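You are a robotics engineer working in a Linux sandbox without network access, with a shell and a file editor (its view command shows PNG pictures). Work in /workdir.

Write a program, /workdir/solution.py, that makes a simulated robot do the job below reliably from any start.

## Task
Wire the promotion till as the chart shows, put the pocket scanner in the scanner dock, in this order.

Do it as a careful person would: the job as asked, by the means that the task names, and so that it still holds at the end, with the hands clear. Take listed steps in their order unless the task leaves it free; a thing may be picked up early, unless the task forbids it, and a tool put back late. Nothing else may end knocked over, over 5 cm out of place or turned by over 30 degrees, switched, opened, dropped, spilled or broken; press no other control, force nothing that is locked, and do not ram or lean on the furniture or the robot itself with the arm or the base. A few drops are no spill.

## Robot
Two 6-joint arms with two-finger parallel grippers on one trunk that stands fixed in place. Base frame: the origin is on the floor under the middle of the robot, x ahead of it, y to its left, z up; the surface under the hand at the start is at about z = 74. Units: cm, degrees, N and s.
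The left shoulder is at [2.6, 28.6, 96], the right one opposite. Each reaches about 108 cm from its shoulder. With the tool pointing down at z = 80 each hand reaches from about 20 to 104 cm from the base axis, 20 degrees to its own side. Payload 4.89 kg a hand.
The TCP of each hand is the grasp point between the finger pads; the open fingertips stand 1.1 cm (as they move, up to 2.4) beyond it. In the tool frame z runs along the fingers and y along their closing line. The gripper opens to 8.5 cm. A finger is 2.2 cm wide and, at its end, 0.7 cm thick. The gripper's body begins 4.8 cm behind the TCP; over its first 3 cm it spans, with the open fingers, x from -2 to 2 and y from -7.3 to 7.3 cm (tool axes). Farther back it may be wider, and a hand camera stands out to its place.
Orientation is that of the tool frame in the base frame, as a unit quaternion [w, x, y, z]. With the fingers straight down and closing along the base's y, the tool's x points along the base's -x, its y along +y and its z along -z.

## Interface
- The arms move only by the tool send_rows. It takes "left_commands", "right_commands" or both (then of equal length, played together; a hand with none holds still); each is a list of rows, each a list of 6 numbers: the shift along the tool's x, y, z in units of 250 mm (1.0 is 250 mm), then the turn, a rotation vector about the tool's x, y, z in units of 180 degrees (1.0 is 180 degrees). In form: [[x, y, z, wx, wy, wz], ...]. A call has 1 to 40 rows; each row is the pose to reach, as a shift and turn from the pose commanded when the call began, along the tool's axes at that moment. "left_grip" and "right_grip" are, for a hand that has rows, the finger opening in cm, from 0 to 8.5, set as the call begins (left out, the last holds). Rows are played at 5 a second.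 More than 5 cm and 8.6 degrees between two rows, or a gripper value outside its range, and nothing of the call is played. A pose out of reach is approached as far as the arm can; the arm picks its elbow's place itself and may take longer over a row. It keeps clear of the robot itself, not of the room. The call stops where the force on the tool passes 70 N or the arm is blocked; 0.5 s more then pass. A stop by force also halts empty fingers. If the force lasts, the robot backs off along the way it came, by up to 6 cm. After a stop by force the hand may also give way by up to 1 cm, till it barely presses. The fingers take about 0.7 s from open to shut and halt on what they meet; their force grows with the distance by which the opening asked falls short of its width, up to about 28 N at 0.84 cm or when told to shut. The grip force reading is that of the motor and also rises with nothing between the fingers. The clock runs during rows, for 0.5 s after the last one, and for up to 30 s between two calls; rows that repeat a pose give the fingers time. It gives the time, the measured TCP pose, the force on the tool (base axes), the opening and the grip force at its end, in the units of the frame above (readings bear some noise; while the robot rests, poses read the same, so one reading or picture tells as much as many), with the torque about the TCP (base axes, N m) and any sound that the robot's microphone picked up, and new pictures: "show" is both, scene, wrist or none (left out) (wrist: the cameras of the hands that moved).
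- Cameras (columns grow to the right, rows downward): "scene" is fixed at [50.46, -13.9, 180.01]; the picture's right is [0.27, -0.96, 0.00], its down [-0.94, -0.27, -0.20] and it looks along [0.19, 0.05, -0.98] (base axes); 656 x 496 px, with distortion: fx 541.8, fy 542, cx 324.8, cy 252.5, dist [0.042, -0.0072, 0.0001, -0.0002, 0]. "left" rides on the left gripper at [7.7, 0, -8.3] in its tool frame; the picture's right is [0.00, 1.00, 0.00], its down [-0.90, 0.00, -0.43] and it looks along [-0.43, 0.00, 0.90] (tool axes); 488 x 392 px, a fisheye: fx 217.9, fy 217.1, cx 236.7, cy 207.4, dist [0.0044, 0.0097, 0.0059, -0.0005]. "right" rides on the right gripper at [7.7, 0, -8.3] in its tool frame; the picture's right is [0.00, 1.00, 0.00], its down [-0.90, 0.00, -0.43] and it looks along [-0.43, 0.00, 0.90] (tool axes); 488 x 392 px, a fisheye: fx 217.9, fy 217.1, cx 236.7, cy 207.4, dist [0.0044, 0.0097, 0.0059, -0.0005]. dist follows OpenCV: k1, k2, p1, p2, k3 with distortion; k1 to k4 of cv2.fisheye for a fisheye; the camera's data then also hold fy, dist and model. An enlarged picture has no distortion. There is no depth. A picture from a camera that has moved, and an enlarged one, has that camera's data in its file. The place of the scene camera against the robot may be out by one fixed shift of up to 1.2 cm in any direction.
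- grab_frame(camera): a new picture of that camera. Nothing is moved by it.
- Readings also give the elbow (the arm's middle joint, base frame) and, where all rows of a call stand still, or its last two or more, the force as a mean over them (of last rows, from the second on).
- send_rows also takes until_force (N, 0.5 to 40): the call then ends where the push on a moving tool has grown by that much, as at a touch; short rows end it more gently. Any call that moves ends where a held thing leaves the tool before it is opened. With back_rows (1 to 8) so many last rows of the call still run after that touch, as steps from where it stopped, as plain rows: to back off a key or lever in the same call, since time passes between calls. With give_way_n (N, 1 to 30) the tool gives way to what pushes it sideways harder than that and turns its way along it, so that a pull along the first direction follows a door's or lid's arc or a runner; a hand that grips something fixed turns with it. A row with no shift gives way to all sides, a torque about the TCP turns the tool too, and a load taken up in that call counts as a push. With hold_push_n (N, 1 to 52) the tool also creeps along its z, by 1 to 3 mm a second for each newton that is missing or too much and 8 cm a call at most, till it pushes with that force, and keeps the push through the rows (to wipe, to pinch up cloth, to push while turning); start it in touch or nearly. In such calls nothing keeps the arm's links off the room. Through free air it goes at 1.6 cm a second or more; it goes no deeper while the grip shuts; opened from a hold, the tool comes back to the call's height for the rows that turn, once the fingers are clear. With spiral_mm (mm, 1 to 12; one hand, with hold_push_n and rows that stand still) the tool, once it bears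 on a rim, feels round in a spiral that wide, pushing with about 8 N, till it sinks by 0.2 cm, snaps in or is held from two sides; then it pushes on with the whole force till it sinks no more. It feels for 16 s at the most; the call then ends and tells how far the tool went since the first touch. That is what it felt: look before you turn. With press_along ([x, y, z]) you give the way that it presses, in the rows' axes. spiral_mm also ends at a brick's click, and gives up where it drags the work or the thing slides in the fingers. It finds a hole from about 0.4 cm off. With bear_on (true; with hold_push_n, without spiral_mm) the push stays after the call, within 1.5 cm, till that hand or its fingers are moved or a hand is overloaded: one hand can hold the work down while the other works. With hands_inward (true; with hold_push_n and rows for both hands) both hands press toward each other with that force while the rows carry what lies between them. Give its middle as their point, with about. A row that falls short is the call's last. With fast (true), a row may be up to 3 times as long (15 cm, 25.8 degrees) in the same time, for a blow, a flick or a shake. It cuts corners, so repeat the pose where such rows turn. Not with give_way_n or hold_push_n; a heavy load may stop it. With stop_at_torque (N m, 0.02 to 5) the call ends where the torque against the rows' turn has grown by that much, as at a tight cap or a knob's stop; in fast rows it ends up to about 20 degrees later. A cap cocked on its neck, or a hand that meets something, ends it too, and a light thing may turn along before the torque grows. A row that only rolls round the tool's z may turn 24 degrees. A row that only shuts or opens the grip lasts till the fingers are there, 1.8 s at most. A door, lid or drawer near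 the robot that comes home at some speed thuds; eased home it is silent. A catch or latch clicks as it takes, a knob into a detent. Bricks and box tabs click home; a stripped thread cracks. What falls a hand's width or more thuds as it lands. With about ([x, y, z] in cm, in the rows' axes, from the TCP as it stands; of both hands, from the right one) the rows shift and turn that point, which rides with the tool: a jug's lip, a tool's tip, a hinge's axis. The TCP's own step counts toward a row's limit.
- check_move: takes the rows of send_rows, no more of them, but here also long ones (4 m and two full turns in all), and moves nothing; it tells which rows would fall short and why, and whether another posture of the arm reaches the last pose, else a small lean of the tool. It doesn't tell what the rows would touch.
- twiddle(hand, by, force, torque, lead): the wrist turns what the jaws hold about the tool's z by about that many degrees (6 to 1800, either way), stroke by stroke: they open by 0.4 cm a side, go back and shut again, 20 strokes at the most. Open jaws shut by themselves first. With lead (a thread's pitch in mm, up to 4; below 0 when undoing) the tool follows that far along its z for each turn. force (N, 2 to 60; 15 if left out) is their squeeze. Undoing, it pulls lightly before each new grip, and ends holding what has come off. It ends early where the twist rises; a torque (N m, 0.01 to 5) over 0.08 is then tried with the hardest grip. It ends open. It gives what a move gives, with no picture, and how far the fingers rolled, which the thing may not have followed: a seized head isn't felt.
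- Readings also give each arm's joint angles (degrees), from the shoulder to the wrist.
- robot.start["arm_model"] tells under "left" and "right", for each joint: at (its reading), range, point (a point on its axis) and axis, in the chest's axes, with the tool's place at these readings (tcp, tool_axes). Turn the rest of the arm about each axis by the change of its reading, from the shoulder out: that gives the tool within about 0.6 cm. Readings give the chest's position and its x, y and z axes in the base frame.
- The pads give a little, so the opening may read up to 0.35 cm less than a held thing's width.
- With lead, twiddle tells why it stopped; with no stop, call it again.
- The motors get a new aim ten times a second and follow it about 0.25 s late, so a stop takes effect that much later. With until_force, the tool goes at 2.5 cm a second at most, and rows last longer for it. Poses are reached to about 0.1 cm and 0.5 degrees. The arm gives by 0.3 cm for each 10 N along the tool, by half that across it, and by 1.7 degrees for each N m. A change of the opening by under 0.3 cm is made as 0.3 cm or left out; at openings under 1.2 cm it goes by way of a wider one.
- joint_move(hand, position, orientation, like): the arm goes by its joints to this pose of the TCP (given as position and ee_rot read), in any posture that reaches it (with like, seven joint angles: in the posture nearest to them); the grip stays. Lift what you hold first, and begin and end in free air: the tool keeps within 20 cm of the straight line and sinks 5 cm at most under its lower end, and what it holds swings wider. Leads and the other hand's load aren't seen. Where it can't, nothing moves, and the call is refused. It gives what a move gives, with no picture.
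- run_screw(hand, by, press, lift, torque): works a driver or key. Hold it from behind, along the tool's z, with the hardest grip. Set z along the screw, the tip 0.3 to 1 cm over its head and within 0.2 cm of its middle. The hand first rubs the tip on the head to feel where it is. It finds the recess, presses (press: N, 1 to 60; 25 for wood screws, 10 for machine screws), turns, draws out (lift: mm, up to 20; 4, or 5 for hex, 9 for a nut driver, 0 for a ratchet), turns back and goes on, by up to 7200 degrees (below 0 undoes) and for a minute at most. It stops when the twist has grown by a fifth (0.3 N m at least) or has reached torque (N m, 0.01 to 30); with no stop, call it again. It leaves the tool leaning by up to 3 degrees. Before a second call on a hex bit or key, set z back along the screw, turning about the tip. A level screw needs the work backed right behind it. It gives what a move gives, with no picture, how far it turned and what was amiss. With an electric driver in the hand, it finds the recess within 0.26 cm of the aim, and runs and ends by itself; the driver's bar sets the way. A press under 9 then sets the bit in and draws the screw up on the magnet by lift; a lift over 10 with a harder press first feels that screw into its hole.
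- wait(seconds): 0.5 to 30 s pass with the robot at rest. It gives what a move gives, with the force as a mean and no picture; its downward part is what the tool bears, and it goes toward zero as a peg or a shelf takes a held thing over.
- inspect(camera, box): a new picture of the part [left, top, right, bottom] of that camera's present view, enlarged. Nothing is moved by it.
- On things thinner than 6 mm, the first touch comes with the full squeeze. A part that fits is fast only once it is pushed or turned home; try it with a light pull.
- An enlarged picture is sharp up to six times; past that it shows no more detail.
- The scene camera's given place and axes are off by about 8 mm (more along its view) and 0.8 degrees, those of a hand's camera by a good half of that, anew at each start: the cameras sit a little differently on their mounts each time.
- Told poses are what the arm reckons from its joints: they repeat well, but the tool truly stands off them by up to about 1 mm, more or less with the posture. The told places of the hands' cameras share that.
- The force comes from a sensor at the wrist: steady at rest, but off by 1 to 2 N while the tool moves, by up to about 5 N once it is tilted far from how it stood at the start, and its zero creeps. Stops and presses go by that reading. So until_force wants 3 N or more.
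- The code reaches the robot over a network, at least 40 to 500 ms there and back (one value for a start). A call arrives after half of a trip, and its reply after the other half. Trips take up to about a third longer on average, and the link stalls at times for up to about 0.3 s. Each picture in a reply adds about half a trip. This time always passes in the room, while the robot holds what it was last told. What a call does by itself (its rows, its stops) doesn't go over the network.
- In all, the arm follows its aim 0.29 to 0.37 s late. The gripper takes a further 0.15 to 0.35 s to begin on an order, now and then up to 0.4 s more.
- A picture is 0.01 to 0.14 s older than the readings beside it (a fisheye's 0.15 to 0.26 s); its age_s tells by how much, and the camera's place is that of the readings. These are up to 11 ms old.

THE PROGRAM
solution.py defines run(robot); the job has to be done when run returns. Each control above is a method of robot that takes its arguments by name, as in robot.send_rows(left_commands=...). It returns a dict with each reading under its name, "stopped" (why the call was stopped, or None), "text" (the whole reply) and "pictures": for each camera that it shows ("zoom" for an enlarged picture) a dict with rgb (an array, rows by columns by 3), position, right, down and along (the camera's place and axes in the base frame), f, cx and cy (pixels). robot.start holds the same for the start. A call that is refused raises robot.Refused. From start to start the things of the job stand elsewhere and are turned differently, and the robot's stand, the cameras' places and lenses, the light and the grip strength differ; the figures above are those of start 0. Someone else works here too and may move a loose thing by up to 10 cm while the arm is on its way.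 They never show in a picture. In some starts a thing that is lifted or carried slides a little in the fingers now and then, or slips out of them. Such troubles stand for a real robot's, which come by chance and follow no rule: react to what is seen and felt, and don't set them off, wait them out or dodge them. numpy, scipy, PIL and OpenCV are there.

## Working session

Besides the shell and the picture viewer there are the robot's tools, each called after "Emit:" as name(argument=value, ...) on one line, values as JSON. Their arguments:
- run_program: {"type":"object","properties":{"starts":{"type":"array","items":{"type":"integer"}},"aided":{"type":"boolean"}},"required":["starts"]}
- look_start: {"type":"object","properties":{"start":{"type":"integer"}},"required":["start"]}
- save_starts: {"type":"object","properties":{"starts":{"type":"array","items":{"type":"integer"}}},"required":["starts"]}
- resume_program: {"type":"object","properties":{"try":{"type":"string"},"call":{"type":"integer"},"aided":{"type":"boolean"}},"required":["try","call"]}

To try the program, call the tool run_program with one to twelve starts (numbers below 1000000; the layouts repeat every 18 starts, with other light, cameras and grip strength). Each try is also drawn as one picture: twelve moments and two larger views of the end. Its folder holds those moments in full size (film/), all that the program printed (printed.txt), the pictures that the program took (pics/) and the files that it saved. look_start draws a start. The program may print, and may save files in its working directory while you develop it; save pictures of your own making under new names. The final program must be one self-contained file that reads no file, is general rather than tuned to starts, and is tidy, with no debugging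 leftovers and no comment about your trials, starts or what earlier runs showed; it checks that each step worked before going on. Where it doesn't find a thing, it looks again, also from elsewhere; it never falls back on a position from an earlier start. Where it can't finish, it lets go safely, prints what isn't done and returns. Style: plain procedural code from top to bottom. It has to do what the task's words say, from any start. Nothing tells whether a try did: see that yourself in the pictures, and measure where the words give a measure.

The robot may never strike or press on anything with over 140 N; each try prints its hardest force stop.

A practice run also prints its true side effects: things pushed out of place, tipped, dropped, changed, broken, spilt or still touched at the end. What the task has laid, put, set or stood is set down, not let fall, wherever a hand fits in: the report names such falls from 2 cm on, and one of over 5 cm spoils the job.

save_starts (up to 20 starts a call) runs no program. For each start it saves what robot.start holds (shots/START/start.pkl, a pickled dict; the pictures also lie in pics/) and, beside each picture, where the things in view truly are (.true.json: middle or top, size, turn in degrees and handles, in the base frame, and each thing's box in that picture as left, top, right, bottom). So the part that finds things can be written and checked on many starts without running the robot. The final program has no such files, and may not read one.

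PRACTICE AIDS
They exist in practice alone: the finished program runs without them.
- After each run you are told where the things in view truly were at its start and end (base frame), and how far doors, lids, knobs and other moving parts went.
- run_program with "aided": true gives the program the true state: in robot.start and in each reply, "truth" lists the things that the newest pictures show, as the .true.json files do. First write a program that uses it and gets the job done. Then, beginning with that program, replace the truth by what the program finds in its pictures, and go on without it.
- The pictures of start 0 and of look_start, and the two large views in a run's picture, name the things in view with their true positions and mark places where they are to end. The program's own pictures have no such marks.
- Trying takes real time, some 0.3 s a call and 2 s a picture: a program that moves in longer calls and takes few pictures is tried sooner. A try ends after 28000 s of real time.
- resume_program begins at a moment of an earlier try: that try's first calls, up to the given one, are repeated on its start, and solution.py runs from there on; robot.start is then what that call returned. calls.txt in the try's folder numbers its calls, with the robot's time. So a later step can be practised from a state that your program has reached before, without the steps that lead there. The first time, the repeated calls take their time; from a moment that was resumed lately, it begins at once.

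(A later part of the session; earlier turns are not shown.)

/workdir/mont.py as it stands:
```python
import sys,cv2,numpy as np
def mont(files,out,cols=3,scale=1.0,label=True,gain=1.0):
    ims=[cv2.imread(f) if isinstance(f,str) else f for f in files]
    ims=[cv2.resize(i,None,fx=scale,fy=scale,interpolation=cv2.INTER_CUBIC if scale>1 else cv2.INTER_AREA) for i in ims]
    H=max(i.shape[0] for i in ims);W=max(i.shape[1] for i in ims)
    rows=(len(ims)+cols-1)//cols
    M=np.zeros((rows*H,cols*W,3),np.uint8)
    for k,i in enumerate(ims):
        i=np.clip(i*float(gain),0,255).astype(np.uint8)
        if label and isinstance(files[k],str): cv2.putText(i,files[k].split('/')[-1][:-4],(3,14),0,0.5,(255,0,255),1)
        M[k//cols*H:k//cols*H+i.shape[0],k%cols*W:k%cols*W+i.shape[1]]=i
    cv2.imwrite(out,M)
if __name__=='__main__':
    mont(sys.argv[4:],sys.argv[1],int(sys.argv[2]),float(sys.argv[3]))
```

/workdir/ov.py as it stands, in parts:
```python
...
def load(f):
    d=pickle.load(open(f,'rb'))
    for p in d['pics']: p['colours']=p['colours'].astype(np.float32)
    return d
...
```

Emit:
run_program(starts=[19,22,25,26,28,30,33,34,35,36,41,47])

```text
start 19: the program ran to its end; ended at 915 s after 545 calls; force stops 0; side effects: none; picture: runs/012_start19/film.png
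truly, at the start (base frame, cm): yellow lead middle [74.0, 34.3, 74.3]; yellow plug middle [79.8, 28.4, 74.6], turned -93.0 degrees; yellow plug middle [80.6, 39.5, 74.6], turned -94.0 degrees; blue lead middle [74.5, 38.3, 74.3]; blue plug middle [79.2, 23.8, 74.6], turned -104.0 degrees; blue plug middle [87.1, 47.8, 74.6], turned -109.0 degrees; green lead middle [70.7, 36.7, 74.3]; green plug middle [85.7, 18.5, 74.6], turned -81.0 degrees; green plug middle [78.4, 58.9, 74.6], turned -80.0 degrees; white lead middle [75.9, -3.7, 74.3]; white plug middle [85.7, 12.8, 74.6], turned -90.0 degrees; white plug middle [85.6, -20.5, 74.6], turned -90.0 degrees; red lead middle [76.2, 3.5, 74.3]; red plug middle [86.3, 3.8, 74.6], turned -131.0 degrees; red plug middle [75.6, -5.2, 74.6], turned -129.0 degrees; pocket scanner middle [80.0, -26.0, 79.0], turned 63.0 degrees
truly, at the end (base frame, cm): yellow lead middle [83.5, 31.9, 76.6]; yellow plug middle [89.8, 26.3, 77.0], turned -90.0 degrees; yellow plug middle [89.8, 37.5, 77.0], turned -90.0 degrees; blue lead middle [80.5, 35.6, 75.4]; blue plug middle [89.6, 22.1, 77.0], turned -90.0 degrees; blue plug middle [89.6, 48.5, 77.0], turned -90.0 degrees; green lead middle [79.2, 37.6, 74.9]; green plug middle [89.6, 18.0, 77.0], turned -90.0 degrees; green plug middle [89.6, 59.0, 77.0], turned -90.0 degrees; white lead middle [81.2, -3.8, 75.5]; white plug middle [89.6, 13.7, 77.0], turned -90.0 degrees; white plug middle [89.5, -19.5, 77.0], turned -90.0 degrees; red lead middle [83.2, 2.6, 76.2]; red plug middle [89.6, 9.5, 77.0], turned -90.0 degrees; red plug middle [89.5, -4.5, 77.0], turned -90.0 degrees; pocket scanner middle [95.6, -19.4, 81.6], turned 90.0 degrees

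start 22: the program ran to its end; ended at 960 s after 510 calls; force stops 0; side effects: none; picture: runs/012_start22/film.png
truly, at the start (base frame, cm): yellow lead middle [64.4, 21.1, 74.3]; yellow plug middle [71.0, 16.0, 74.6], turned -86.0 degrees; yellow plug middle [70.2, 27.1, 74.6], turned -86.0 degrees; blue lead middle [60.9, 24.5, 74.5]; blue plug middle [71.0, 11.5, 74.6], turned -89.0 degrees; blue plug middle [68.6, 37.8, 74.6], turned -89.0 degrees; green lead middle [61.5, 28.5, 74.2]; green plug middle [72.2, 7.9, 74.6], turned -91.0 degrees; green plug middle [73.2, 48.8, 74.6], turned -91.0 degrees; white lead middle [60.6, -15.5, 74.2]; white plug middle [66.5, 2.9, 74.6], turned -77.0 degrees; white plug middle [73.7, -29.6, 74.6], turned -77.0 degrees; red lead middle [65.5, -10.2, 74.3]; red plug middle [70.6, -2.2, 74.6], turned -81.0 degrees; red plug middle [72.9, -16.2, 74.6], turned -81.0 degrees; pocket scanner middle [76.4, -7.4, 79.0], turned -2.0 degrees
truly, at the end (base frame, cm): yellow lead middle [73.5, 21.9, 76.6]; yellow plug middle [79.8, 16.4, 77.0], turned -90.0 degrees; yellow plug middle [79.8, 27.5, 77.0], turned -90.0 degrees; blue lead middle [70.7, 25.3, 75.3]; blue plug middle [79.6, 12.2, 77.0], turned -90.0 degrees; blue plug middle [79.6, 38.5, 77.0], turned -90.0 degrees; green lead middle [67.6, 28.5, 74.9]; green plug middle [79.6, 8.0, 77.0], turned -90.0 degrees; green plug middle [79.6, 49.0, 77.0], turned -90.0 degrees; white lead middle [70.0, -12.9, 75.1]; white plug middle [79.6, 3.7, 77.0], turned -90.0 degrees; white plug middle [79.5, -29.5, 77.0], turned -90.0 degrees; red lead middle [73.2, -7.5, 76.5]; red plug middle [79.6, -0.4, 77.0], turned -90.0 degrees; red plug middle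 [79.5, -14.5, 77.0], turned -90.0 degrees; pocket scanner middle [85.5, -29.6, 81.6], turned 90.0 degrees

start 25: the program ran to its end; ended at 973 s after 496 calls; force stops 0; side effects: none; picture: runs/012_start25/film.png
truly, at the start (base frame, cm): yellow lead middle [67.7, 24.8, 74.3]; yellow plug middle [74.9, 20.6, 74.6], turned -78.0 degrees; yellow plug middle [72.6, 31.5, 74.6], turned -78.0 degrees; blue lead middle [64.8, 23.0, 74.3]; blue plug middle [77.0, 12.7, 74.6], turned -75.0 degrees; blue plug middle [70.0, 38.1, 74.6], turned -75.0 degrees; green lead middle [58.5, 31.9, 73.8]; green plug middle [65.7, 9.6, 74.6], turned -101.0 degrees; green plug middle [73.6, 49.8, 74.6], turned -101.0 degrees; white lead middle [66.9, -11.1, 74.2]; white plug middle [76.5, 5.6, 74.6], turned -90.0 degrees; white plug middle [76.8, -27.7, 74.6], turned -90.0 degrees; red lead middle [64.4, -16.2, 74.6]; red plug middle [68.6, -7.7, 74.7], turned -75.0 degrees; red plug middle [72.4, -21.3, 74.6], turned -75.0 degrees; pocket scanner middle [86.7, -39.7, 79.0], turned 173.0 degrees
truly, at the end (base frame, cm): yellow lead middle [73.5, 21.9, 76.6]; yellow plug middle [79.8, 16.4, 77.0], turned -90.0 degrees; yellow plug middle [79.8, 27.5, 77.0], turned -90.0 degrees; blue lead middle [70.7, 25.3, 75.3]; blue plug middle [79.6, 12.2, 77.0], turned -90.0 degrees; blue plug middle [79.6, 38.5, 77.0], turned -90.0 degrees; green lead middle [67.6, 28.7, 75.0]; green plug middle [79.6, 8.0, 77.0], turned -90.0 degrees; green plug middle [79.6, 49.0, 77.0], turned -90.0 degrees; white lead middle [69.8, -12.8, 75.1]; white plug middle [79.6, 3.8, 77.0], turned -90.0 degrees; white plug middle [79.5, -29.6, 77.0], turned -90.0 degrees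; red lead middle [73.2, -7.5, 76.5]; red plug middle [79.6, -0.4, 77.0], turned -90.0 degrees; red plug middle [79.5, -14.5, 77.0], turned -90.0 degrees; pocket scanner middle [85.7, -29.6, 81.6], turned 90.0 degrees

start 26: the program ran to its end; ended at 843 s after 512 calls; force stops 0; side effects: none; picture: runs/012_start26/film.png
truly, at the start (base frame, cm): yellow lead middle [63.9, 25.8, 74.5]; yellow plug middle [71.7, 22.6, 74.6], turned -71.0 degrees; yellow plug middle [67.9, 33.1, 74.6], turned -71.0 degrees; blue lead middle [67.0, 30.4, 74.3]; blue plug middle [75.4, 16.9, 74.6], turned -92.0 degrees; blue plug middle [76.5, 43.1, 74.6], turned -92.0 degrees; green lead middle [54.1, 31.2, 68.5]; green plug middle [65.1, 13.3, 75.0], turned -87.0 degrees; green plug middle [59.9, 55.3, 74.7], turned -52.0 degrees; white lead middle [63.8, -7.8, 74.2]; white plug middle [72.8, 9.3, 74.6], turned -87.0 degrees; white plug middle [74.3, -24.0, 74.6], turned -87.0 degrees; red lead middle [64.4, -6.0, 74.3]; red plug middle [69.6, 2.0, 74.6], turned -81.0 degrees; red plug middle [71.8, -11.9, 74.6], turned -81.0 degrees; pocket scanner middle [72.8, -3.3, 79.0], turned 71.0 degrees
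truly, at the end (base frame, cm): yellow lead middle [73.5, 26.9, 76.6]; yellow plug middle [79.8, 21.3, 77.0], turned -90.0 degrees; yellow plug middle [79.8, 32.5, 77.0], turned -90.0 degrees; blue lead middle [70.8, 30.3, 75.3]; blue plug middle [79.6, 17.2, 77.0], turned -90.0 degrees; blue plug middle [79.6, 43.5, 77.0], turned -90.0 degrees; green lead middle [67.6, 33.7, 75.0]; green plug middle [79.6, 13.0, 77.0], turned -90.0 degrees; green plug middle [79.6, 54.0, 77.0], turned -90.0 degrees; white lead middle [69.7, -7.8, 75.1]; white plug middle [79.6, 8.7, 77.0], turned -90.0 degrees; white plug middle [79.5, -24.5, 77.0], turned -90.0 degrees; red lead middle [73.2, -2.5, 76.5]; red plug middle [79.6, 4.6, 77.0], turned -90.0 degrees; red plug middle [79.5, -9.5, 77.0], turned -90.0 degrees; pocket scanner middle [85.6, -24.5, 81.6], turned 90.0 degrees

start 28: the program ran to its end; ended at 967 s after 555 calls; force stops 0; side effects: none; picture: runs/012_start28/film.png
truly, at the start (base frame, cm): yellow lead middle [71.3, 34.7, 74.3]; yellow plug middle [76.1, 27.9, 74.6], turned -102.0 degrees; yellow plug middle [78.5, 38.8, 74.6], turned -103.0 degrees; blue lead middle [70.7, 37.0, 74.3]; blue plug middle [79.8, 23.9, 74.6], turned -90.0 degrees; blue plug middle [79.7, 50.2, 74.6], turned -90.0 degrees; green lead middle [60.6, 30.8, 70.2]; green plug middle [72.8, 11.9, 74.9], turned -91.0 degrees; green plug middle [68.7, 52.2, 74.8], turned -77.0 degrees; white lead middle [67.4, 3.3, 74.2]; white plug middle [81.6, 16.3, 74.6], turned -107.0 degrees; white plug middle [71.8, -15.5, 74.6], turned -107.0 degrees; red lead middle [73.4, -4.9, 74.3]; red plug middle [79.9, 2.0, 74.6], turned -91.0 degrees; red plug middle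 [79.7, -12.1, 74.6], turned -91.0 degrees; pocket scanner middle [78.9, -31.1, 79.0], turned -144.0 degrees
truly, at the end (base frame, cm): yellow lead middle [78.5, 31.9, 76.6]; yellow plug middle [84.8, 26.4, 77.0], turned -90.0 degrees; yellow plug middle [84.8, 37.5, 77.0], turned -90.0 degrees; blue lead middle [75.7, 35.3, 75.3]; blue plug middle [84.6, 22.2, 77.0], turned -90.0 degrees; blue plug middle [84.6, 48.5, 77.0], turned -90.0 degrees; green lead middle [72.8, 38.2, 74.9]; green plug middle [84.6, 18.0, 77.0], turned -90.0 degrees; green plug middle [84.6, 59.0, 77.0], turned -90.0 degrees; white lead middle [74.8, -2.8, 75.1]; white plug middle [84.6, 13.7, 77.0], turned -90.0 degrees; white plug middle [84.5, -19.5, 77.0], turned -90.0 degrees; red lead middle [78.2, 2.5, 76.5]; red plug middle [84.6, 9.5, 77.0], turned -90.0 degrees; red plug middle [84.5, -4.5, 77.0], turned -90.0 degrees; pocket scanner middle [90.5, -19.6, 81.6], turned -90.0 degrees

start 30: the program ran to its end; ended at 957 s after 524 calls; force stops 0; side effects: none; picture: runs/012_start30/film.png
truly, at the start (base frame, cm): yellow lead middle [66.3, 28.4, 74.3]; yellow plug middle [73.9, 24.9, 74.6], turned -73.0 degrees; yellow plug middle [70.7, 35.5, 74.6], turned -73.0 degrees; blue lead middle [64.9, 30.6, 74.3]; blue plug middle [76.5, 19.7, 74.6], turned -78.0 degrees; blue plug middle [70.9, 45.4, 74.6], turned -78.0 degrees; green lead middle [57.1, 37.0, 72.2]; green plug middle [65.3, 15.1, 74.7], turned -101.0 degrees; green plug middle [71.2, 55.5, 74.6], turned -94.0 degrees; white lead middle [59.9, -8.0, 74.2]; white plug middle [65.9, 10.3, 74.6], turned -78.0 degrees; white plug middle [72.9, -22.3, 74.6], turned -78.0 degrees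; red lead middle [65.4, -9.0, 74.3]; red plug middle [67.0, 0.3, 74.6], turned -57.0 degrees; red plug middle [74.6, -11.5, 74.6], turned -57.0 degrees; pocket scanner middle [80.8, -0.6, 79.0], turned 128.0 degrees
truly, at the end (base frame, cm): yellow lead middle [73.5, 26.9, 76.6]; yellow plug middle [79.8, 21.4, 77.0], turned -90.0 degrees; yellow plug middle [79.8, 32.4, 77.0], turned -90.0 degrees; blue lead middle [70.7, 30.3, 75.3]; blue plug middle [79.6, 17.2, 77.0], turned -90.0 degrees; blue plug middle [79.6, 43.5, 77.0], turned -90.0 degrees; green lead middle [67.6, 33.7, 74.9]; green plug middle [79.6, 13.0, 77.0], turned -90.0 degrees; green plug middle [79.6, 54.0, 77.0], turned -90.0 degrees; white lead middle [69.8, -7.8, 75.1]; white plug middle [79.6, 8.8, 77.0], turned -90.0 degrees; white plug middle [79.5, -24.5, 77.0], turned -90.0 degrees; red lead middle [73.2, -2.5, 76.4]; red plug middle [79.6, 4.6, 77.0], turned -90.0 degrees; red plug middle [79.5, -9.5, 77.0], turned -90.0 degrees; pocket scanner middle [85.7, -24.7, 81.6], turned -90.0 degrees

start 33: the program ran to its end; ended at 1101 s after 616 calls; force stops 0; side effects: none; picture: runs/012_start33/film.png
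truly, at the start (base frame, cm): yellow lead middle [67.9, 27.5, 74.5]; yellow plug middle [75.2, 23.3, 74.6], turned -79.0 degrees; yellow plug middle [72.9, 33.8, 74.6], turned -83.0 degrees; blue lead middle [68.6, 32.1, 74.3]; blue plug middle [73.5, 18.2, 74.6], turned -98.0 degrees; blue plug middle [81.4, 42.2, 74.6], turned -105.0 degrees; green lead middle [65.9, 33.1, 74.3]; green plug middle [80.7, 14.7, 74.6], turned -84.0 degrees; green plug middle [75.3, 55.3, 74.6], turned -78.0 degrees; white lead middle [74.2, -21.7, 74.3]; white plug middle [77.4, -1.0, 74.6], turned -74.0 degrees; white plug middle [86.8, -32.9, 74.6], turned -74.0 degrees; red lead middle [70.7, -3.8, 74.3]; red plug middle [76.0, 4.1, 74.6], turned -82.0 degrees; red plug middle [78.1, -9.8, 74.6], turned -82.0 degrees; pocket scanner middle [78.2, -34.7, 79.0], turned -56.0 degrees
truly, at the end (base frame, cm): yellow lead middle [78.5, 26.9, 76.6]; yellow plug middle [84.8, 21.3, 77.0], turned -90.0 degrees; yellow plug middle [84.8, 32.5, 77.0], turned -90.0 degrees; blue lead middle [75.4, 30.5, 75.4]; blue plug middle [84.6, 17.2, 77.0], turned -90.0 degrees; blue plug middle [84.6, 43.5, 77.0], turned -90.0 degrees; green lead middle [74.0, 32.7, 75.0]; green plug middle [84.6, 13.0, 77.0], turned -90.0 degrees; green plug middle [84.6, 54.0, 77.0], turned -90.0 degrees; white lead middle [75.9, -10.2, 75.7]; white plug middle [84.6, 8.7, 77.0], turned -90.0 degrees; white plug middle [84.5, -24.5, 77.0], turned -90.0 degrees; red lead middle [74.6, -4.4, 75.1]; red plug middle [76.2, 4.3, 74.6], turned -67.0 degrees; red plug middle [84.5, -9.5, 77.0], turned -90.0 degrees; pocket scanner middle [95.9, -39.4, 79.0], turned -90.0 degrees

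start 34: the program ran to its end; ended at 880 s after 508 calls; force stops 0; side effects: none; picture: runs/012_start34/film.png
truly, at the start (base frame, cm): yellow lead middle [72.5, 21.4, 74.3]; yellow plug middle [80.4, 18.9, 74.6], turned -66.0 degrees; yellow plug middle [75.9, 29.0, 74.6], turned -66.0 degrees; blue lead middle [70.1, 26.7, 74.3]; blue plug middle [77.0, 12.6, 74.6], turned -98.0 degrees; blue plug middle [81.6, 38.0, 74.6], turned -96.0 degrees; green lead middle [69.9, 26.9, 74.3]; green plug middle [81.6, 7.1, 74.6], turned -88.0 degrees; green plug middle [80.1, 48.1, 74.6], turned -86.0 degrees; white lead middle [69.8, -12.9, 74.2]; white plug middle [79.5, 3.8, 74.6], turned -90.0 degrees; white plug middle [79.5, -29.5, 74.6], turned -90.0 degrees; red lead middle [74.5, -11.8, 74.3]; red plug middle [82.3, -6.4, 74.6], turned -103.0 degrees; red plug middle [79.1, -20.1, 74.6], turned -103.0 degrees; pocket scanner middle [70.8, -24.1, 79.0], turned 112.0 degrees
truly, at the end (base frame, cm): yellow lead middle [78.5, 21.9, 76.6]; yellow plug middle [84.8, 16.4, 77.0], turned -90.0 degrees; yellow plug middle [84.8, 27.4, 77.0], turned -90.0 degrees; blue lead middle [75.5, 25.6, 75.4]; blue plug middle [84.6, 12.1, 77.0], turned -90.0 degrees; blue plug middle [84.6, 38.5, 77.0], turned -90.0 degrees; green lead middle [74.0, 27.6, 75.0]; green plug middle [84.6, 8.0, 77.0], turned -90.0 degrees; green plug middle [84.6, 49.0, 77.0], turned -90.0 degrees; white lead middle [74.7, -13.0, 75.1]; white plug middle [84.6, 3.7, 77.0], turned -90.0 degrees; white plug middle [84.5, -29.6, 77.0], turned -90.0 degrees; red lead middle [78.2, -7.5, 76.5]; red plug middle [84.6, -0.4, 77.0], turned -90.0 degrees; red plug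 middle [84.5, -14.6, 77.0], turned -90.0 degrees; pocket scanner middle [90.6, -29.4, 81.6], turned 90.0 degrees

start 35: the program ran to its end; ended at 791 s after 515 calls; force stops 0; side effects: none; picture: runs/012_start35/film.png
truly, at the start (base frame, cm): yellow lead middle [75.7, 27.4, 74.3]; yellow plug middle [82.6, 22.5, 74.6], turned -84.0 degrees; yellow plug middle [81.3, 33.7, 74.6], turned -82.0 degrees; blue lead middle [72.4, 32.2, 74.3]; blue plug middle [80.7, 19.4, 74.6], turned -89.0 degrees; blue plug middle [82.7, 45.2, 74.6], turned -85.0 degrees; green lead middle [70.0, 35.5, 74.2]; green plug middle [77.3, 13.1, 74.6], turned -101.0 degrees; green plug middle [85.3, 53.3, 74.6], turned -101.0 degrees; white lead middle [81.8, -20.2, 74.2]; white plug middle [86.3, -1.4, 74.6], turned -73.0 degrees; white plug middle [96.0, -33.3, 74.6], turned -73.0 degrees; red lead middle [74.6, -3.2, 74.4]; red plug middle [81.2, 3.7, 74.6], turned -91.0 degrees; red plug middle [80.8, -10.4, 74.7], turned -91.0 degrees; pocket scanner middle [86.2, -18.0, 79.0], turned 18.0 degrees
truly, at the end (base frame, cm): yellow lead middle [83.5, 26.9, 76.6]; yellow plug middle [89.8, 21.3, 77.0], turned -90.0 degrees; yellow plug middle [89.8, 32.5, 77.0], turned -90.0 degrees; blue lead middle [80.7, 30.3, 75.3]; blue plug middle [89.6, 17.1, 77.0], turned -90.0 degrees; blue plug middle [89.6, 43.5, 77.0], turned -90.0 degrees; green lead middle [77.6, 33.7, 75.0]; green plug middle [89.6, 13.0, 77.0], turned -90.0 degrees; green plug middle [89.6, 54.0, 77.0], turned -90.0 degrees; white lead middle [81.3, -8.8, 75.5]; white plug middle [89.6, 8.7, 77.0], turned -90.0 degrees; white plug middle [89.5, -24.5, 77.0], turned -90.0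 degrees; red lead middle [83.2, -2.5, 76.1]; red plug middle [89.6, 4.5, 77.0], turned -90.0 degrees; red plug middle [89.6, -9.5, 77.0], turned -90.0 degrees; pocket scanner middle [95.5, -24.4, 81.6], turned 91.0 degrees

start 36: the program ran to its end; ended at 778 s after 510 calls; force stops 0; side effects: pos scanner was dropped, not set down; pocket scanner was let fall 5 cm into its place; picture: runs/012_start36/film.png
truly, at the start (base frame, cm): yellow lead middle [64.3, 16.2, 74.5]; yellow plug middle [72.2, 13.5, 74.6], turned -67.0 degrees; yellow plug middle [68.0, 23.5, 74.6], turned -70.0 degrees; blue lead middle [64.2, 22.3, 74.3]; blue plug middle [71.8, 8.9, 74.6], turned -91.0 degrees; blue plug middle [74.5, 34.9, 74.6], turned -93.0 degrees; green lead middle [56.8, 22.0, 70.5]; green plug middle [67.7, 2.3, 74.9], turned -95.0 degrees; green plug middle [66.5, 42.5, 74.9], turned -81.0 degrees; white lead middle [64.8, -16.7, 74.2]; white plug middle [74.7, 0.0, 74.6], turned -90.0 degrees; white plug middle [74.4, -33.3, 74.6], turned -91.0 degrees; red lead middle [66.4, -24.6, 74.4]; red plug middle [67.8, -14.9, 74.6], turned -55.0 degrees; red plug middle [75.9, -28.0, 74.6], turned -66.0 degrees; pocket scanner middle [75.3, -44.3, 79.0], turned 90.0 degrees
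truly, at the end (base frame, cm): yellow lead middle [73.5, 16.9, 76.6]; yellow plug middle [79.8, 11.4, 77.0], turned -90.0 degrees; yellow plug middle [79.8, 22.5, 77.0], turned -90.0 degrees; blue lead middle [70.7, 20.3, 75.3]; blue plug middle [79.6, 7.2, 77.0], turned -90.0 degrees; blue plug middle [79.6, 33.5, 77.0], turned -90.0 degrees; green lead middle [67.6, 23.3, 75.0]; green plug middle [79.6, 3.0, 77.0], turned -90.0 degrees; green plug middle [79.6, 44.0, 77.0], turned -90.0 degrees; white lead middle [69.8, -17.8, 75.1]; white plug middle [79.6, -1.2, 77.0], turned -90.0 degrees; white plug middle [79.5, -34.5, 77.0], turned -90.0 degrees; red lead middle [73.2, -12.5, 76.5]; red plug middle [79.6, -5.4, 77.0], turned -90.0 degrees; red plug middle [79.5, -19.5, 77.0], turned -90.0 degrees; pocket scanner middle [87.0, -45.7, 76.3], turned 89.0 degrees

start 41: the program ran to its end; ended at 879 s after 514 calls; force stops 0; side effects: none; picture: runs/012_start41/film.png
truly, at the start (base frame, cm): yellow lead middle [62.6, 25.2, 74.3]; yellow plug middle [67.7, 18.6, 74.6], turned -101.0 degrees; yellow plug middle [69.8, 29.4, 74.6], turned -101.0 degrees; blue lead middle [58.9, 26.7, 74.1]; blue plug middle [68.2, 13.9, 74.6], turned -88.0 degrees; blue plug middle [67.8, 40.1, 74.6], turned -86.0 degrees; green lead middle [59.3, 28.4, 74.1]; green plug middle [68.6, 8.0, 74.6], turned -94.0 degrees; green plug middle [72.9, 48.8, 74.6], turned -93.0 degrees; white lead middle [62.9, -13.3, 74.2]; white plug middle [73.1, 3.0, 74.6], turned -92.0 degrees; white plug middle [72.1, -30.3, 74.6], turned -92.0 degrees; red lead middle [66.6, -11.0, 74.3]; red plug middle [71.5, -2.8, 74.6], turned -78.0 degrees; red plug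 middle [74.3, -16.6, 74.6], turned -78.0 degrees; pocket scanner middle [72.2, -23.5, 79.0], turned -164.0 degrees
truly, at the end (base frame, cm): yellow lead middle [73.5, 21.9, 76.7]; yellow plug middle [79.8, 16.3, 77.0], turned -90.0 degrees; yellow plug middle [79.8, 27.4, 77.0], turned -90.0 degrees; blue lead middle [70.5, 25.3, 75.4]; blue plug middle [79.6, 12.2, 77.0], turned -90.0 degrees; blue plug middle [79.6, 38.5, 77.0], turned -90.0 degrees; green lead middle [69.1, 28.6, 75.0]; green plug middle [79.6, 8.0, 77.0], turned -90.0 degrees; green plug middle [79.6, 49.0, 77.0], turned -90.0 degrees; white lead middle [70.0, -12.9, 75.1]; white plug middle [79.6, 3.7, 77.0], turned -90.0 degrees; white plug middle [79.5, -29.6, 77.0], turned -90.0 degrees; red lead middle [73.2, -7.5, 76.5]; red plug middle [79.6, -0.4, 77.0], turned -90.0 degrees; red plug middle [79.5, -14.5, 77.0], turned -90.0 degrees; pocket scanner middle [85.6, -29.5, 81.6], turned -90.0 degrees

start 47: the program ran to its end; ended at 819 s after 514 calls; force stops 0; side effects: none; picture: runs/012_start47/film.png
truly, at the start (base frame, cm): yellow lead middle [68.5, 23.7, 74.3]; yellow plug middle [73.0, 16.6, 74.6], turned -106.0 degrees; yellow plug middle [76.0, 27.3, 74.6], turned -106.0 degrees; blue lead middle [59.6, 29.2, 74.2]; blue plug middle [65.5, 14.3, 74.6], turned -103.0 degrees; blue plug middle [71.3, 40.0, 74.6], turned -103.0 degrees; green lead middle [56.6, 29.3, 70.5]; green plug middle [67.7, 9.7, 74.9], turned -94.0 degrees; green plug middle [66.3, 50.0, 74.9], turned -80.0 degrees; white lead middle [64.5, -11.5, 74.2]; white plug middle [74.3, 5.2, 74.6], turned -87.0 degrees; white plug middle [74.6, -28.1, 74.6], turned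 -91.0 degrees; red lead middle [65.4, -4.4, 74.3]; red plug middle [73.5, 0.0, 74.6], turned -112.0 degrees; red plug middle [69.2, -13.3, 74.6], turned -110.0 degrees; pocket scanner middle [76.2, -8.0, 79.0], turned -65.0 degrees
truly, at the end (base frame, cm): yellow lead middle [73.5, 21.9, 76.7]; yellow plug middle [79.7, 16.4, 77.0], turned -90.0 degrees; yellow plug middle [79.8, 27.5, 77.0], turned -90.0 degrees; blue lead middle [70.7, 25.3, 75.3]; blue plug middle [79.6, 12.2, 77.0], turned -90.0 degrees; blue plug middle [79.6, 38.5, 77.0], turned -90.0 degrees; green lead middle [67.6, 28.3, 75.0]; green plug middle [79.6, 8.0, 77.0], turned -91.0 degrees; green plug middle [79.6, 49.0, 77.0], turned -90.0 degrees; white lead middle [69.9, -12.9, 75.1]; white plug middle [79.6, 3.8, 77.0], turned -90.0 degrees; white plug middle [79.5, -29.5, 77.0], turned -90.0 degrees; red lead middle [73.2, -7.5, 76.5]; red plug middle [79.6, -0.4, 77.0], turned -90.0 degrees; red plug middle [79.5, -14.5, 77.0], turned -90.0 degrees; pocket scanner middle [85.6, -29.6, 81.6], turned -91.0 degrees
```

```bash
cd /workdir; python3 brief.py runs/012_start*/printed.txt; grep -n -A30 "stand_scanner\|pick_scanner ->" runs/012_start36/printed.txt | grep -E "scanner|send|docked" | cut -c1-260
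```

```text
== 012_start19
 |6 ;79 printer/r ;132 PRINT/r ok ;166 printer/r ok ;198 SCAN/w ok ;233 dock/w ok ;264 BELL/g ok ;294 bell/g ok ;324 reader/y ok ;357 CARD/y |5 SIDLET NOCARRY chk(CARD/y)None ;392 CARD/y ok ;422 display/b ok ;453 DISPLAY/b ok |6 docked:T
The till is wired and the scanner is in its dock.
== 012_start22
 |6 ;80 PRINT/r ;134 bell/g ok ;164 BELL/g ok ;195 CARD/y ok ;226 reader/y ok ;257 DISPLAY/b ok ;287 display/b ok ;316 dock/w ok ;349 SCAN/w ok ;380 printer/r ok ;413 PRINT/r ok |6 docked:T
The till is wired and the scanner is in its dock.
== 012_start25
 ;80 PRINT/r ;112 DISPLAY/b ok ;143 display/b ok ;172 dock/w NOHELD ok ;206 SCAN/w ok ;238 CARD/y ok ;270 reader/y ok ;302 bell/g ok ;333 BELL/g ok ;367 printer/r ok ;399 PRINT/r ok |6 docked:T
The till is wired and the scanner is in its dock.
== 012_start26
 |6 ;80 printer/r ;136 display/b ok ;166 DISPLAY/b ok ;198 dock/w ok ;230 SCAN/w ok ;260 CARD/y ok ;291 reader/y |5 ok ;321 bell/g ok ;354 BELL/g ok ;386 printer/r ok ;420 PRINT/r ok |6 docked:T
The till is wired and the scanner is in its dock.
== 012_start28
 |6 ;79 printer/r ;130 SCAN/w SLID[1.54 0.34] |24 MISS-0.48 chk(SCAN/w)None ;169 SCAN/w ok ;200 dock/w ok ;234 PRINT/r ok ;267 printer/r ok ;298 display/b ok ;332 DISPLAY/b ok ;365 reader/y ok ;397 CARD/y |24 ok ;427 bell/g ok ;460 BELL/g ok |6 docked:T
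The till is wired and the scanner is in its dock.
== 012_start30
 |6 ;80 printer/r ;136 DISPLAY/b ok ;168 display/b ok ;201 CARD/y ok ;233 reader/y ok ;266 bell/g ok ;298 BELL/g ok ;332 dock/w ok ;365 SCAN/w ok ;397 printer/r ok ;431 PRINT/r ok |6 docked:T
The till is wired and the scanner is in its dock.
== 012_start33
 |6 ;80 printer/r ;131 BELL/g ok ;164 bell/g ok ;193 dock/w ok ;230 SCAN/w ok ;263 CARD/y ok ;295 reader/y ok ;325 display/b ok ;356 DISPLAY/b ok ;387 printer/r ok ;419 PRINT/r NOPLUG chk(PRINT/r)None NOPLUG ;489 PRINT/r NOPLUG chk(PRINT/r)None NOPLUG ;559 PRINT/r NOPLUG chk(PRINT/r)None
Not done: the red lead is not in the till's PRINT socket; the scanner is not in its dock.
== 012_start34
 |6 ;80 PRINT/r ;134 PRINT/r ok ;166 printer/r ok ;198 BELL/g ok ;229 bell/g ok ;260 CARD/y ok ;292 reader/y ok ;322 dock/w ok ;355 SCAN/w ok ;385 display/b ok ;415 DISPLAY/b ok |6 docked:T
The till is wired and the scanner is in its dock.
== 012_start35
 |6 ;84 printer/r ;137 dock/w ok ;170 SCAN/w ok ;202 CARD/y |5 |5 SIDLET ok ;236 reader/y |24 ok ;266 display/b ok ;298 DISPLAY/b ok ;330 bell/g ok ;360 BELL/g ok ;390 PRINT/r ok ;422 printer/r ok |6 docked:T
The till is wired and the scanner is in its dock.
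== 012_start36
 |6 ;82 SCAN/w ;136 SCAN/w ok ;167 dock/w |24 ok ;196 CARD/y ok ;229 reader/y ok ;260 display/b ok ;293 DISPLAY/b ok ;326 BELL/g ok ;356 bell/g ok ;385 printer/r ok ;417 PRINT/r ok LEFT carry:F stand:F stand:F docked:T
The till is wired and the scanner is in its dock.
== 012_start41
 |6 ;80 PRINT/r ;134 SCAN/w ok ;165 dock/w ok ;194 reader/y ok ;227 CARD/y |5 SIDLET ok ;264 DISPLAY/b ok ;294 display/b ok ;324 bell/g ok ;355 BELL/g ok ;386 printer/r ok ;419 PRINT/r ok |6 docked:T
The till is wired and the scanner is in its dock.
== 012_start47
 |6 ;84 PRINT/r ;138 dock/w ok ;170 SCAN/w ok ;202 PRINT/r ok ;232 printer/r ok ;264 reader/y ok ;294 CARD/y |24 ok ;324 display/b ok ;357 DISPLAY/b ok ;389 BELL/g ok ;421 bell/g ok |6 docked:T
The till is wired and the scanner is in its dock.
20:[95|143] pick_scanner -> <[1.03 0.   3.09] [179.9 -20.3 179.7]> 
21-[99|153] carry_scanner -> True 
22-[100|153]   fit003 fit_held_scanner teal <[ 91.25 -49.2   80.75] [-0.2  0.2  0.1]> share 0.76 n1 0.1s 
23-[100|153]   fit004 fit_held_scanner teal <[ 91.31 -49.19  80.72] [-0.4  0.9 -0.1]> share 0.79 n12 0.3s 
24-[100|153] fit_held_scanner -> <[1.03 0.   3.09] [179.9 -20.3 179.7]> 
25-[102|157]    send right 6 ['STOP8 the force on the tool '] at [91.01, -49.37, 82.28] F [-0.7, 0.4, 0.8] gap 4.58 24.3
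26:[102|157] stand_scanner 0.60 -> True 
27-[110|168]   fit005 find_scanner teal <[ 91.09 -49.18  79.06] [-0.1  0.2  0.5]> share 0.97 n6 0.4s 
28-[110|168] find_scanner -> True 
29-[110|168] clear_scanner -> True 
30-[112|170] find_plug right the scanner dock/white the till's SCAN socket/white -> <[ 74.66 -33.29  74.6 ] [0. 0. 0.]> 
33-[120|180] find_plug right the till's SCAN socket/white the scanner dock/white -> <[74.9  -0.01 74.6 ] [0. 0. 0.]> 
41-[139|209] find_plug right the till's SCAN socket/white the scanner dock/white -> <[74.9   0.02 74.6 ] [0. 0. 0.]> 
47-[150|223]    send right 5 [] at [73.91, 0.08, 76.73] F [-0.8, -0.1, 0.3] gap 2.31 0.1
56-[156|235]    send right 24 ['heard: snap'] at [78.8, -1.19, 79.15] F [-21.2, -3.4, 3.8] gap 1.61 25.3
279:[501|761] pick_scanner -> <[0.96 0.   3.19] [ 179.9  -20.2 -179.8]> 
280-[503|766]    send right  ['STOP13 the held thing left th'] at [86.23, -36.51, 89.59] F [-1.8, -0.1, 2.1] gap 1.85 1.7
281-[503|766] carry_scanner -> False 
282:[503|766] stand_scanner 3.40 -> False 
283:[503|766] stand_scanner 0.60 -> False 
284-[509|775]   fit082 is_docked teal <[ 85.66 -34.34  82.06] [-1.2  0.6 -0.5]> share 0.51 n1 0.1s 
285-[509|775] is_docked -> True 
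286-[509|775] dock_scanner -> True 
287-The till is wired and the scanner is in its dock.
```

View /workdir/runs/012_start36/film.png

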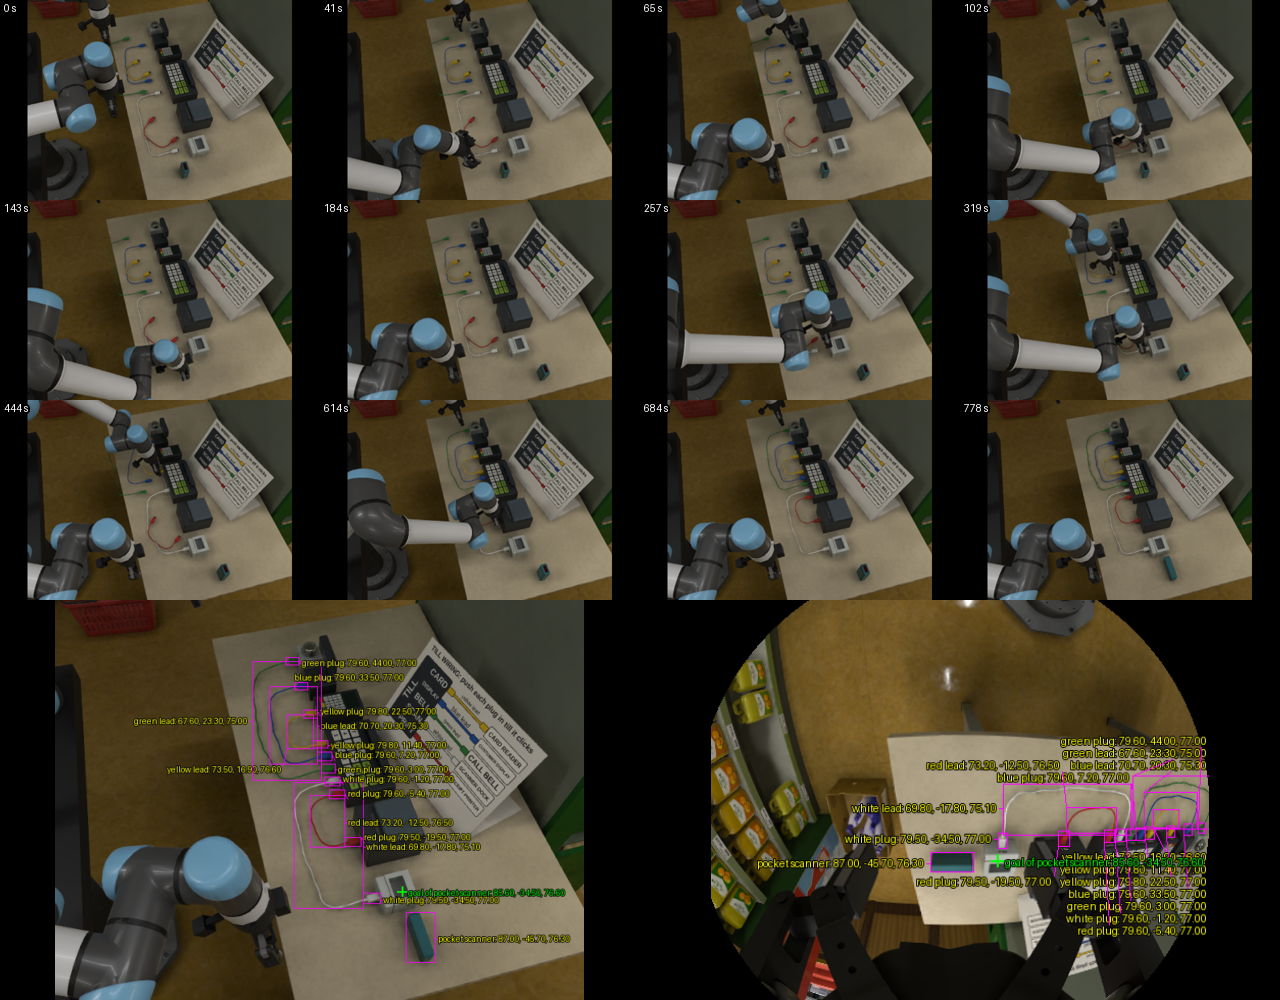

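```bash
cd /workdir && ls runs/012_start33/pics | wc -l; ls runs/012_start33/pics | tail -42 | tr '\n' ' '; grep -n "PRINT" runs/012_start33/printed.txt | cut -c1-200 | head -20; sed -n '419,432p' runs/012_start33/calls.txt | cut -c1-150
```

```text
328
607_left.json 607_left.png 609_left.json 609_left.png 611_left.json 611_left.png 613_left.json 613_left.png 616_zoom.json 616_zoom.png 619_left.json 619_left.png 621_left.json 621_left.png 623_left.json 623_left.png 625_left.json 625_left.png 627_left.json 627_left.png 631_zoom.json 631_zoom.png 635_zoom.json 635_zoom.png 639_zoom.json 639_zoom.png 643_zoom.json 643_zoom.png 647_zoom.json 647_zoom.png 651_zoom.json 651_zoom.png 655_zoom.json 655_zoom.png 659_zoom.json 659_zoom.png 664_zoom.json 664_zoom.png 669_zoom.json 669_zoom.png 673_zoom.json 673_zoom.png 3:[31|57] measure_socket left the till's PRINT socket/red -> True <[86.01  4.42 77.  ] [0.  0.  0.4]>
31:[110|193] find_plug right the receipt printer/red the till's PRINT socket/red -> <[78.25 -9.77 74.6 ] [0.  0.  7.5]> 
32:[114|204] find_plug left the till's PRINT socket/red the receipt printer/red -> <[76.09  3.84 74.6 ] [0.  0.  7.5]> 
210:[390|690] find_plug right the receipt printer/red the till's PRINT socket/red -> <[78.12 -9.81 74.6 ] [0.  0.  7.5]> 
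229:[414|732] wire_end the receipt printer/red the till's PRINT socket/red -> None 
230:[419|745] measure_socket left the till's PRINT socket/red -> True <[86.02  4.44 77.  ] [0.  0.  0.4]>
231:[430|762] find_plug left the till's PRINT socket/red the receipt printer/red -> None 
232:[430|762] wire_end the till's PRINT socket/red the receipt printer/red -> None 
249:[465|823] sticks_out left the till's PRINT socket/red -> None 
254:[486|866] find_plug left the till's PRINT socket/red the receipt printer/red -> None 
263:[486|866] wire_end the receipt printer/red the till's PRINT socket/red -> None 
264:[489|871] measure_socket left the till's PRINT socket/red -> True <[86.04  4.41 77.  ] [0.  0.  0.4]>
265:[500|888] find_plug left the till's PRINT socket/red the receipt printer/red -> None 
266:[500|888] wire_end the till's PRINT socket/red the receipt printer/red -> None 
283:[535|950] sticks_out left the till's PRINT socket/red -> None 
288:[556|992] find_plug left the till's PRINT socket/red the receipt printer/red -> None 
297:[556|992] wire_end the receipt printer/red the till's PRINT socket/red -> None 
298:[559|997] measure_socket left the till's PRINT socket/red -> True <[86.05  4.43 77.  ] [0.  0.  0.4]>
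299:[570|1014] find_plug left the till's PRINT socket/red the receipt printer/red -> None 
300:[570|1014] wire_end the till's PRINT socket/red the receipt printer/red -> None 
419 745.0 s inspect
420 747.4 s send_rows
421 749.3 s send_rows
422 749.6 s grab_frame
423 752.3 s send_rows
424 752.6 s grab_frame
425 755.7 s send_rows
426 756.0 s grab_frame
427 758.7 s send_rows
428 759.0 s grab_frame
429 762.0 s send_rows
430 762.2 s grab_frame
431 766.6 s send_rows
432 768.7 s send_rows
```

```bash
cd /workdir && ls runs/012_start33/pics | grep left.png | tr '\n' ' '; python3 - <<'E'
import cv2
from mont import mont
ims=[cv2.imread(f'runs/012_start33/pics/{n}_left.png') for n in (607,609,611)]
ims=[cv2.resize(i[80:330,90:400],None,fx=1.6,fy=1.6) for i in ims]
mont(ims,'v/a.png',3,1)
E
```

```text
000_left.png 142_left.png 144_left.png 146_left.png 148_left.png 150_left.png 153_left.png 155_left.png 157_left.png 164_left.png 201_left.png 273_left.png 309_left.png 343_left.png 375_left.png 408_left.png 474_left.png 476_left.png 478_left.png 480_left.png 482_left.png 532_left.png 534_left.png 536_left.png 538_left.png 540_left.png 547_left.png 549_left.png 551_left.png 553_left.png 555_left.png 605_left.png 607_left.png 609_left.png 611_left.png 613_left.png 619_left.png 621_left.png 623_left.png 625_left.png 627_left.png 
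```

View /workdir/v/a.png

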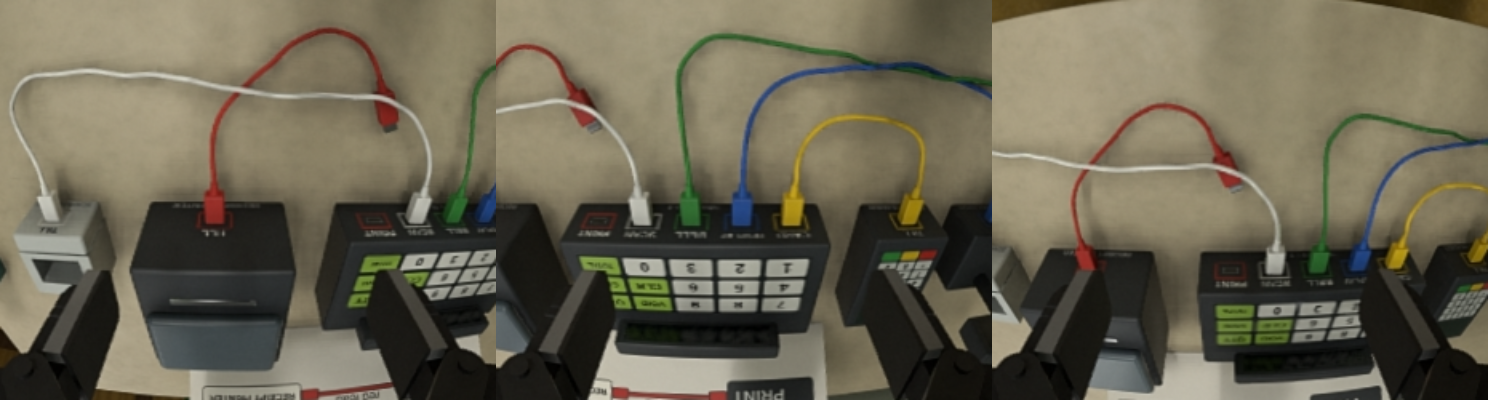

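```bash
cd /workdir && cat > t14.py <<'E'
import json,glob,numpy as np
L={}
for s in range(18):
    pl={}
    for f in sorted(glob.glob(f'shots/{s}/pics/*.true.json')):
        d=json.load(open(f))
        ts=d if isinstance(d,list) else d.get('things',d)
        for t in ts:
            if t['name'].endswith('plug'): pl[(t['name'].split()[0],round(t['centre'][1],1))]=(t['centre'][0],t['centre'][1],t['yaw']+90)
    L[s]=pl
if __name__=='__main__':
    for s in L: print(s,len(L[s]))
E
python3 t14.py | tr '\n' ';'; grep -h find_sockets runs/01[012]_start*/printed.txt | head -2 | cut -c1-400; for f in runs/01[012]_start*; do echo -n "$(basename $f) "; grep -m1 "measure_socket.*BELL" $f/printed.txt | sed 's/.*<\[//;s/\].*//'; done | awk '{split($1,a,"start"); print a[2]%18, $2,$3}' | sort -n -u | tr '\n' ';'
```

```text
0 10;1 10;2 10;3 10;4 10;5 10;6 10;7 10;8 10;9 10;10 10;11 10;12 10;13 10;14 10;15 10;16 10;17 10;[13|27] find_sockets -> True [('yellow', [90.3, 26.7]), ('yellow', [90.3, 37.6]), ('blue', [90.3, 22.3]), ('blue', [90.3, 48.4]), ('green', [91.3, 18.0]), ('green', [90.3, 59.0]), ('white', [91.3, 13.8]), ('white', [91.3, -19.8]), ('red', [91.3, 9.6]), ('red', [91.3, -4.5])]
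[13|31] find_sockets -> True [('yellow', [80.1, 21.1]), ('yellow', [80.1, 32.3]), ('blue', [80.1, 16.9]), ('blue', [80.1, 43.1]), ('green', [81.5, 13.1]), ('green', [80.1, 53.7]), ('white', [81.5, 9.0]), ('white', [81.5, -24.3]), ('red', [81.5, 4.8]), ('red', [81.5, -9.2])]
0 80.98 2.97;1 90.81 17.92;2 010_start4 81.06;3 81.06 22.93;4 80.94 7.98;5 80.93 7.94;6 80.77 17.86;7 80.93 7.97;8 81.1 12.96;9 81.01 22.89;10 86. 17.96;11 81.15 7.97;12 81.09 12.9;13 86.07 7.96;14 85.89 3.;15 86.05 12.84;16 85.99 7.92;17 91. 12.79;
```

```bash
cd /workdir && cat >> t14.py <<'E'
G={0:(81,3),1:(91,18),2:(81,18),3:(81,23),4:(81,8),5:(81,8),6:(81,18),7:(81,8),8:(81,13),9:(81,23),10:(86,18),11:(81,8),12:(81,13),13:(86,8),14:(86,3),15:(86,13),16:(86,8),17:(91,13)}
OFF={'yellow':(8.4,19.5),'blue':(4.2,30.5),'green':(0,41),'white':(-4.2,-37.5),'red':(-8.4,-22.5)}
def ends(s):
    fx,gy=G[s]; out={}
    for c,(a,b) in OFF.items():
        ps=sorted([v for k,v in L[s].items() if k[0]==c],key=lambda v:v[1],reverse=b<a)
        out[c]=[(np.array([0,o]),np.array([p[0]-fx,p[1]-gy]),p[2]) for o,p in zip((a,b),ps)]
    return out
E
cat > t15.py <<'E'
from t14 import *
import cv2
from mont import mont
col={'yellow':(0,200,230),'blue':(220,80,0),'green':(0,160,0),'white':(150,150,150),'red':(0,0,220)}
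ims=[]
for s in range(18):
    im=np.full((190,500,3),255,np.uint8); f=lambda p:(int(250-p[1]*5),int(40-p[0]*5))
    cv2.line(im,f((0,-50)),f((0,50)),(0,0,0),1); cv2.putText(im,str(s),(5,20),0,0.7,(0,0,0),2)
    for c,es in ends(s).items():
        for so,p,yaw in es:
            h=np.array([np.cos(np.radians(yaw)),np.sin(np.radians(yaw))])
            cv2.circle(im,f(so),5,col[c],-1); cv2.line(im,f(p+1.2*h),f(p-1.2*h),col[c],7); cv2.line(im,f(p),f(p-6*h),col[c],2); cv2.line(im,f(so),f(p),col[c],1)
    ims.append(im)
mont(ims,'v/a.png',3,1)
E
python3 t15.py
```

```text
(no output)
```

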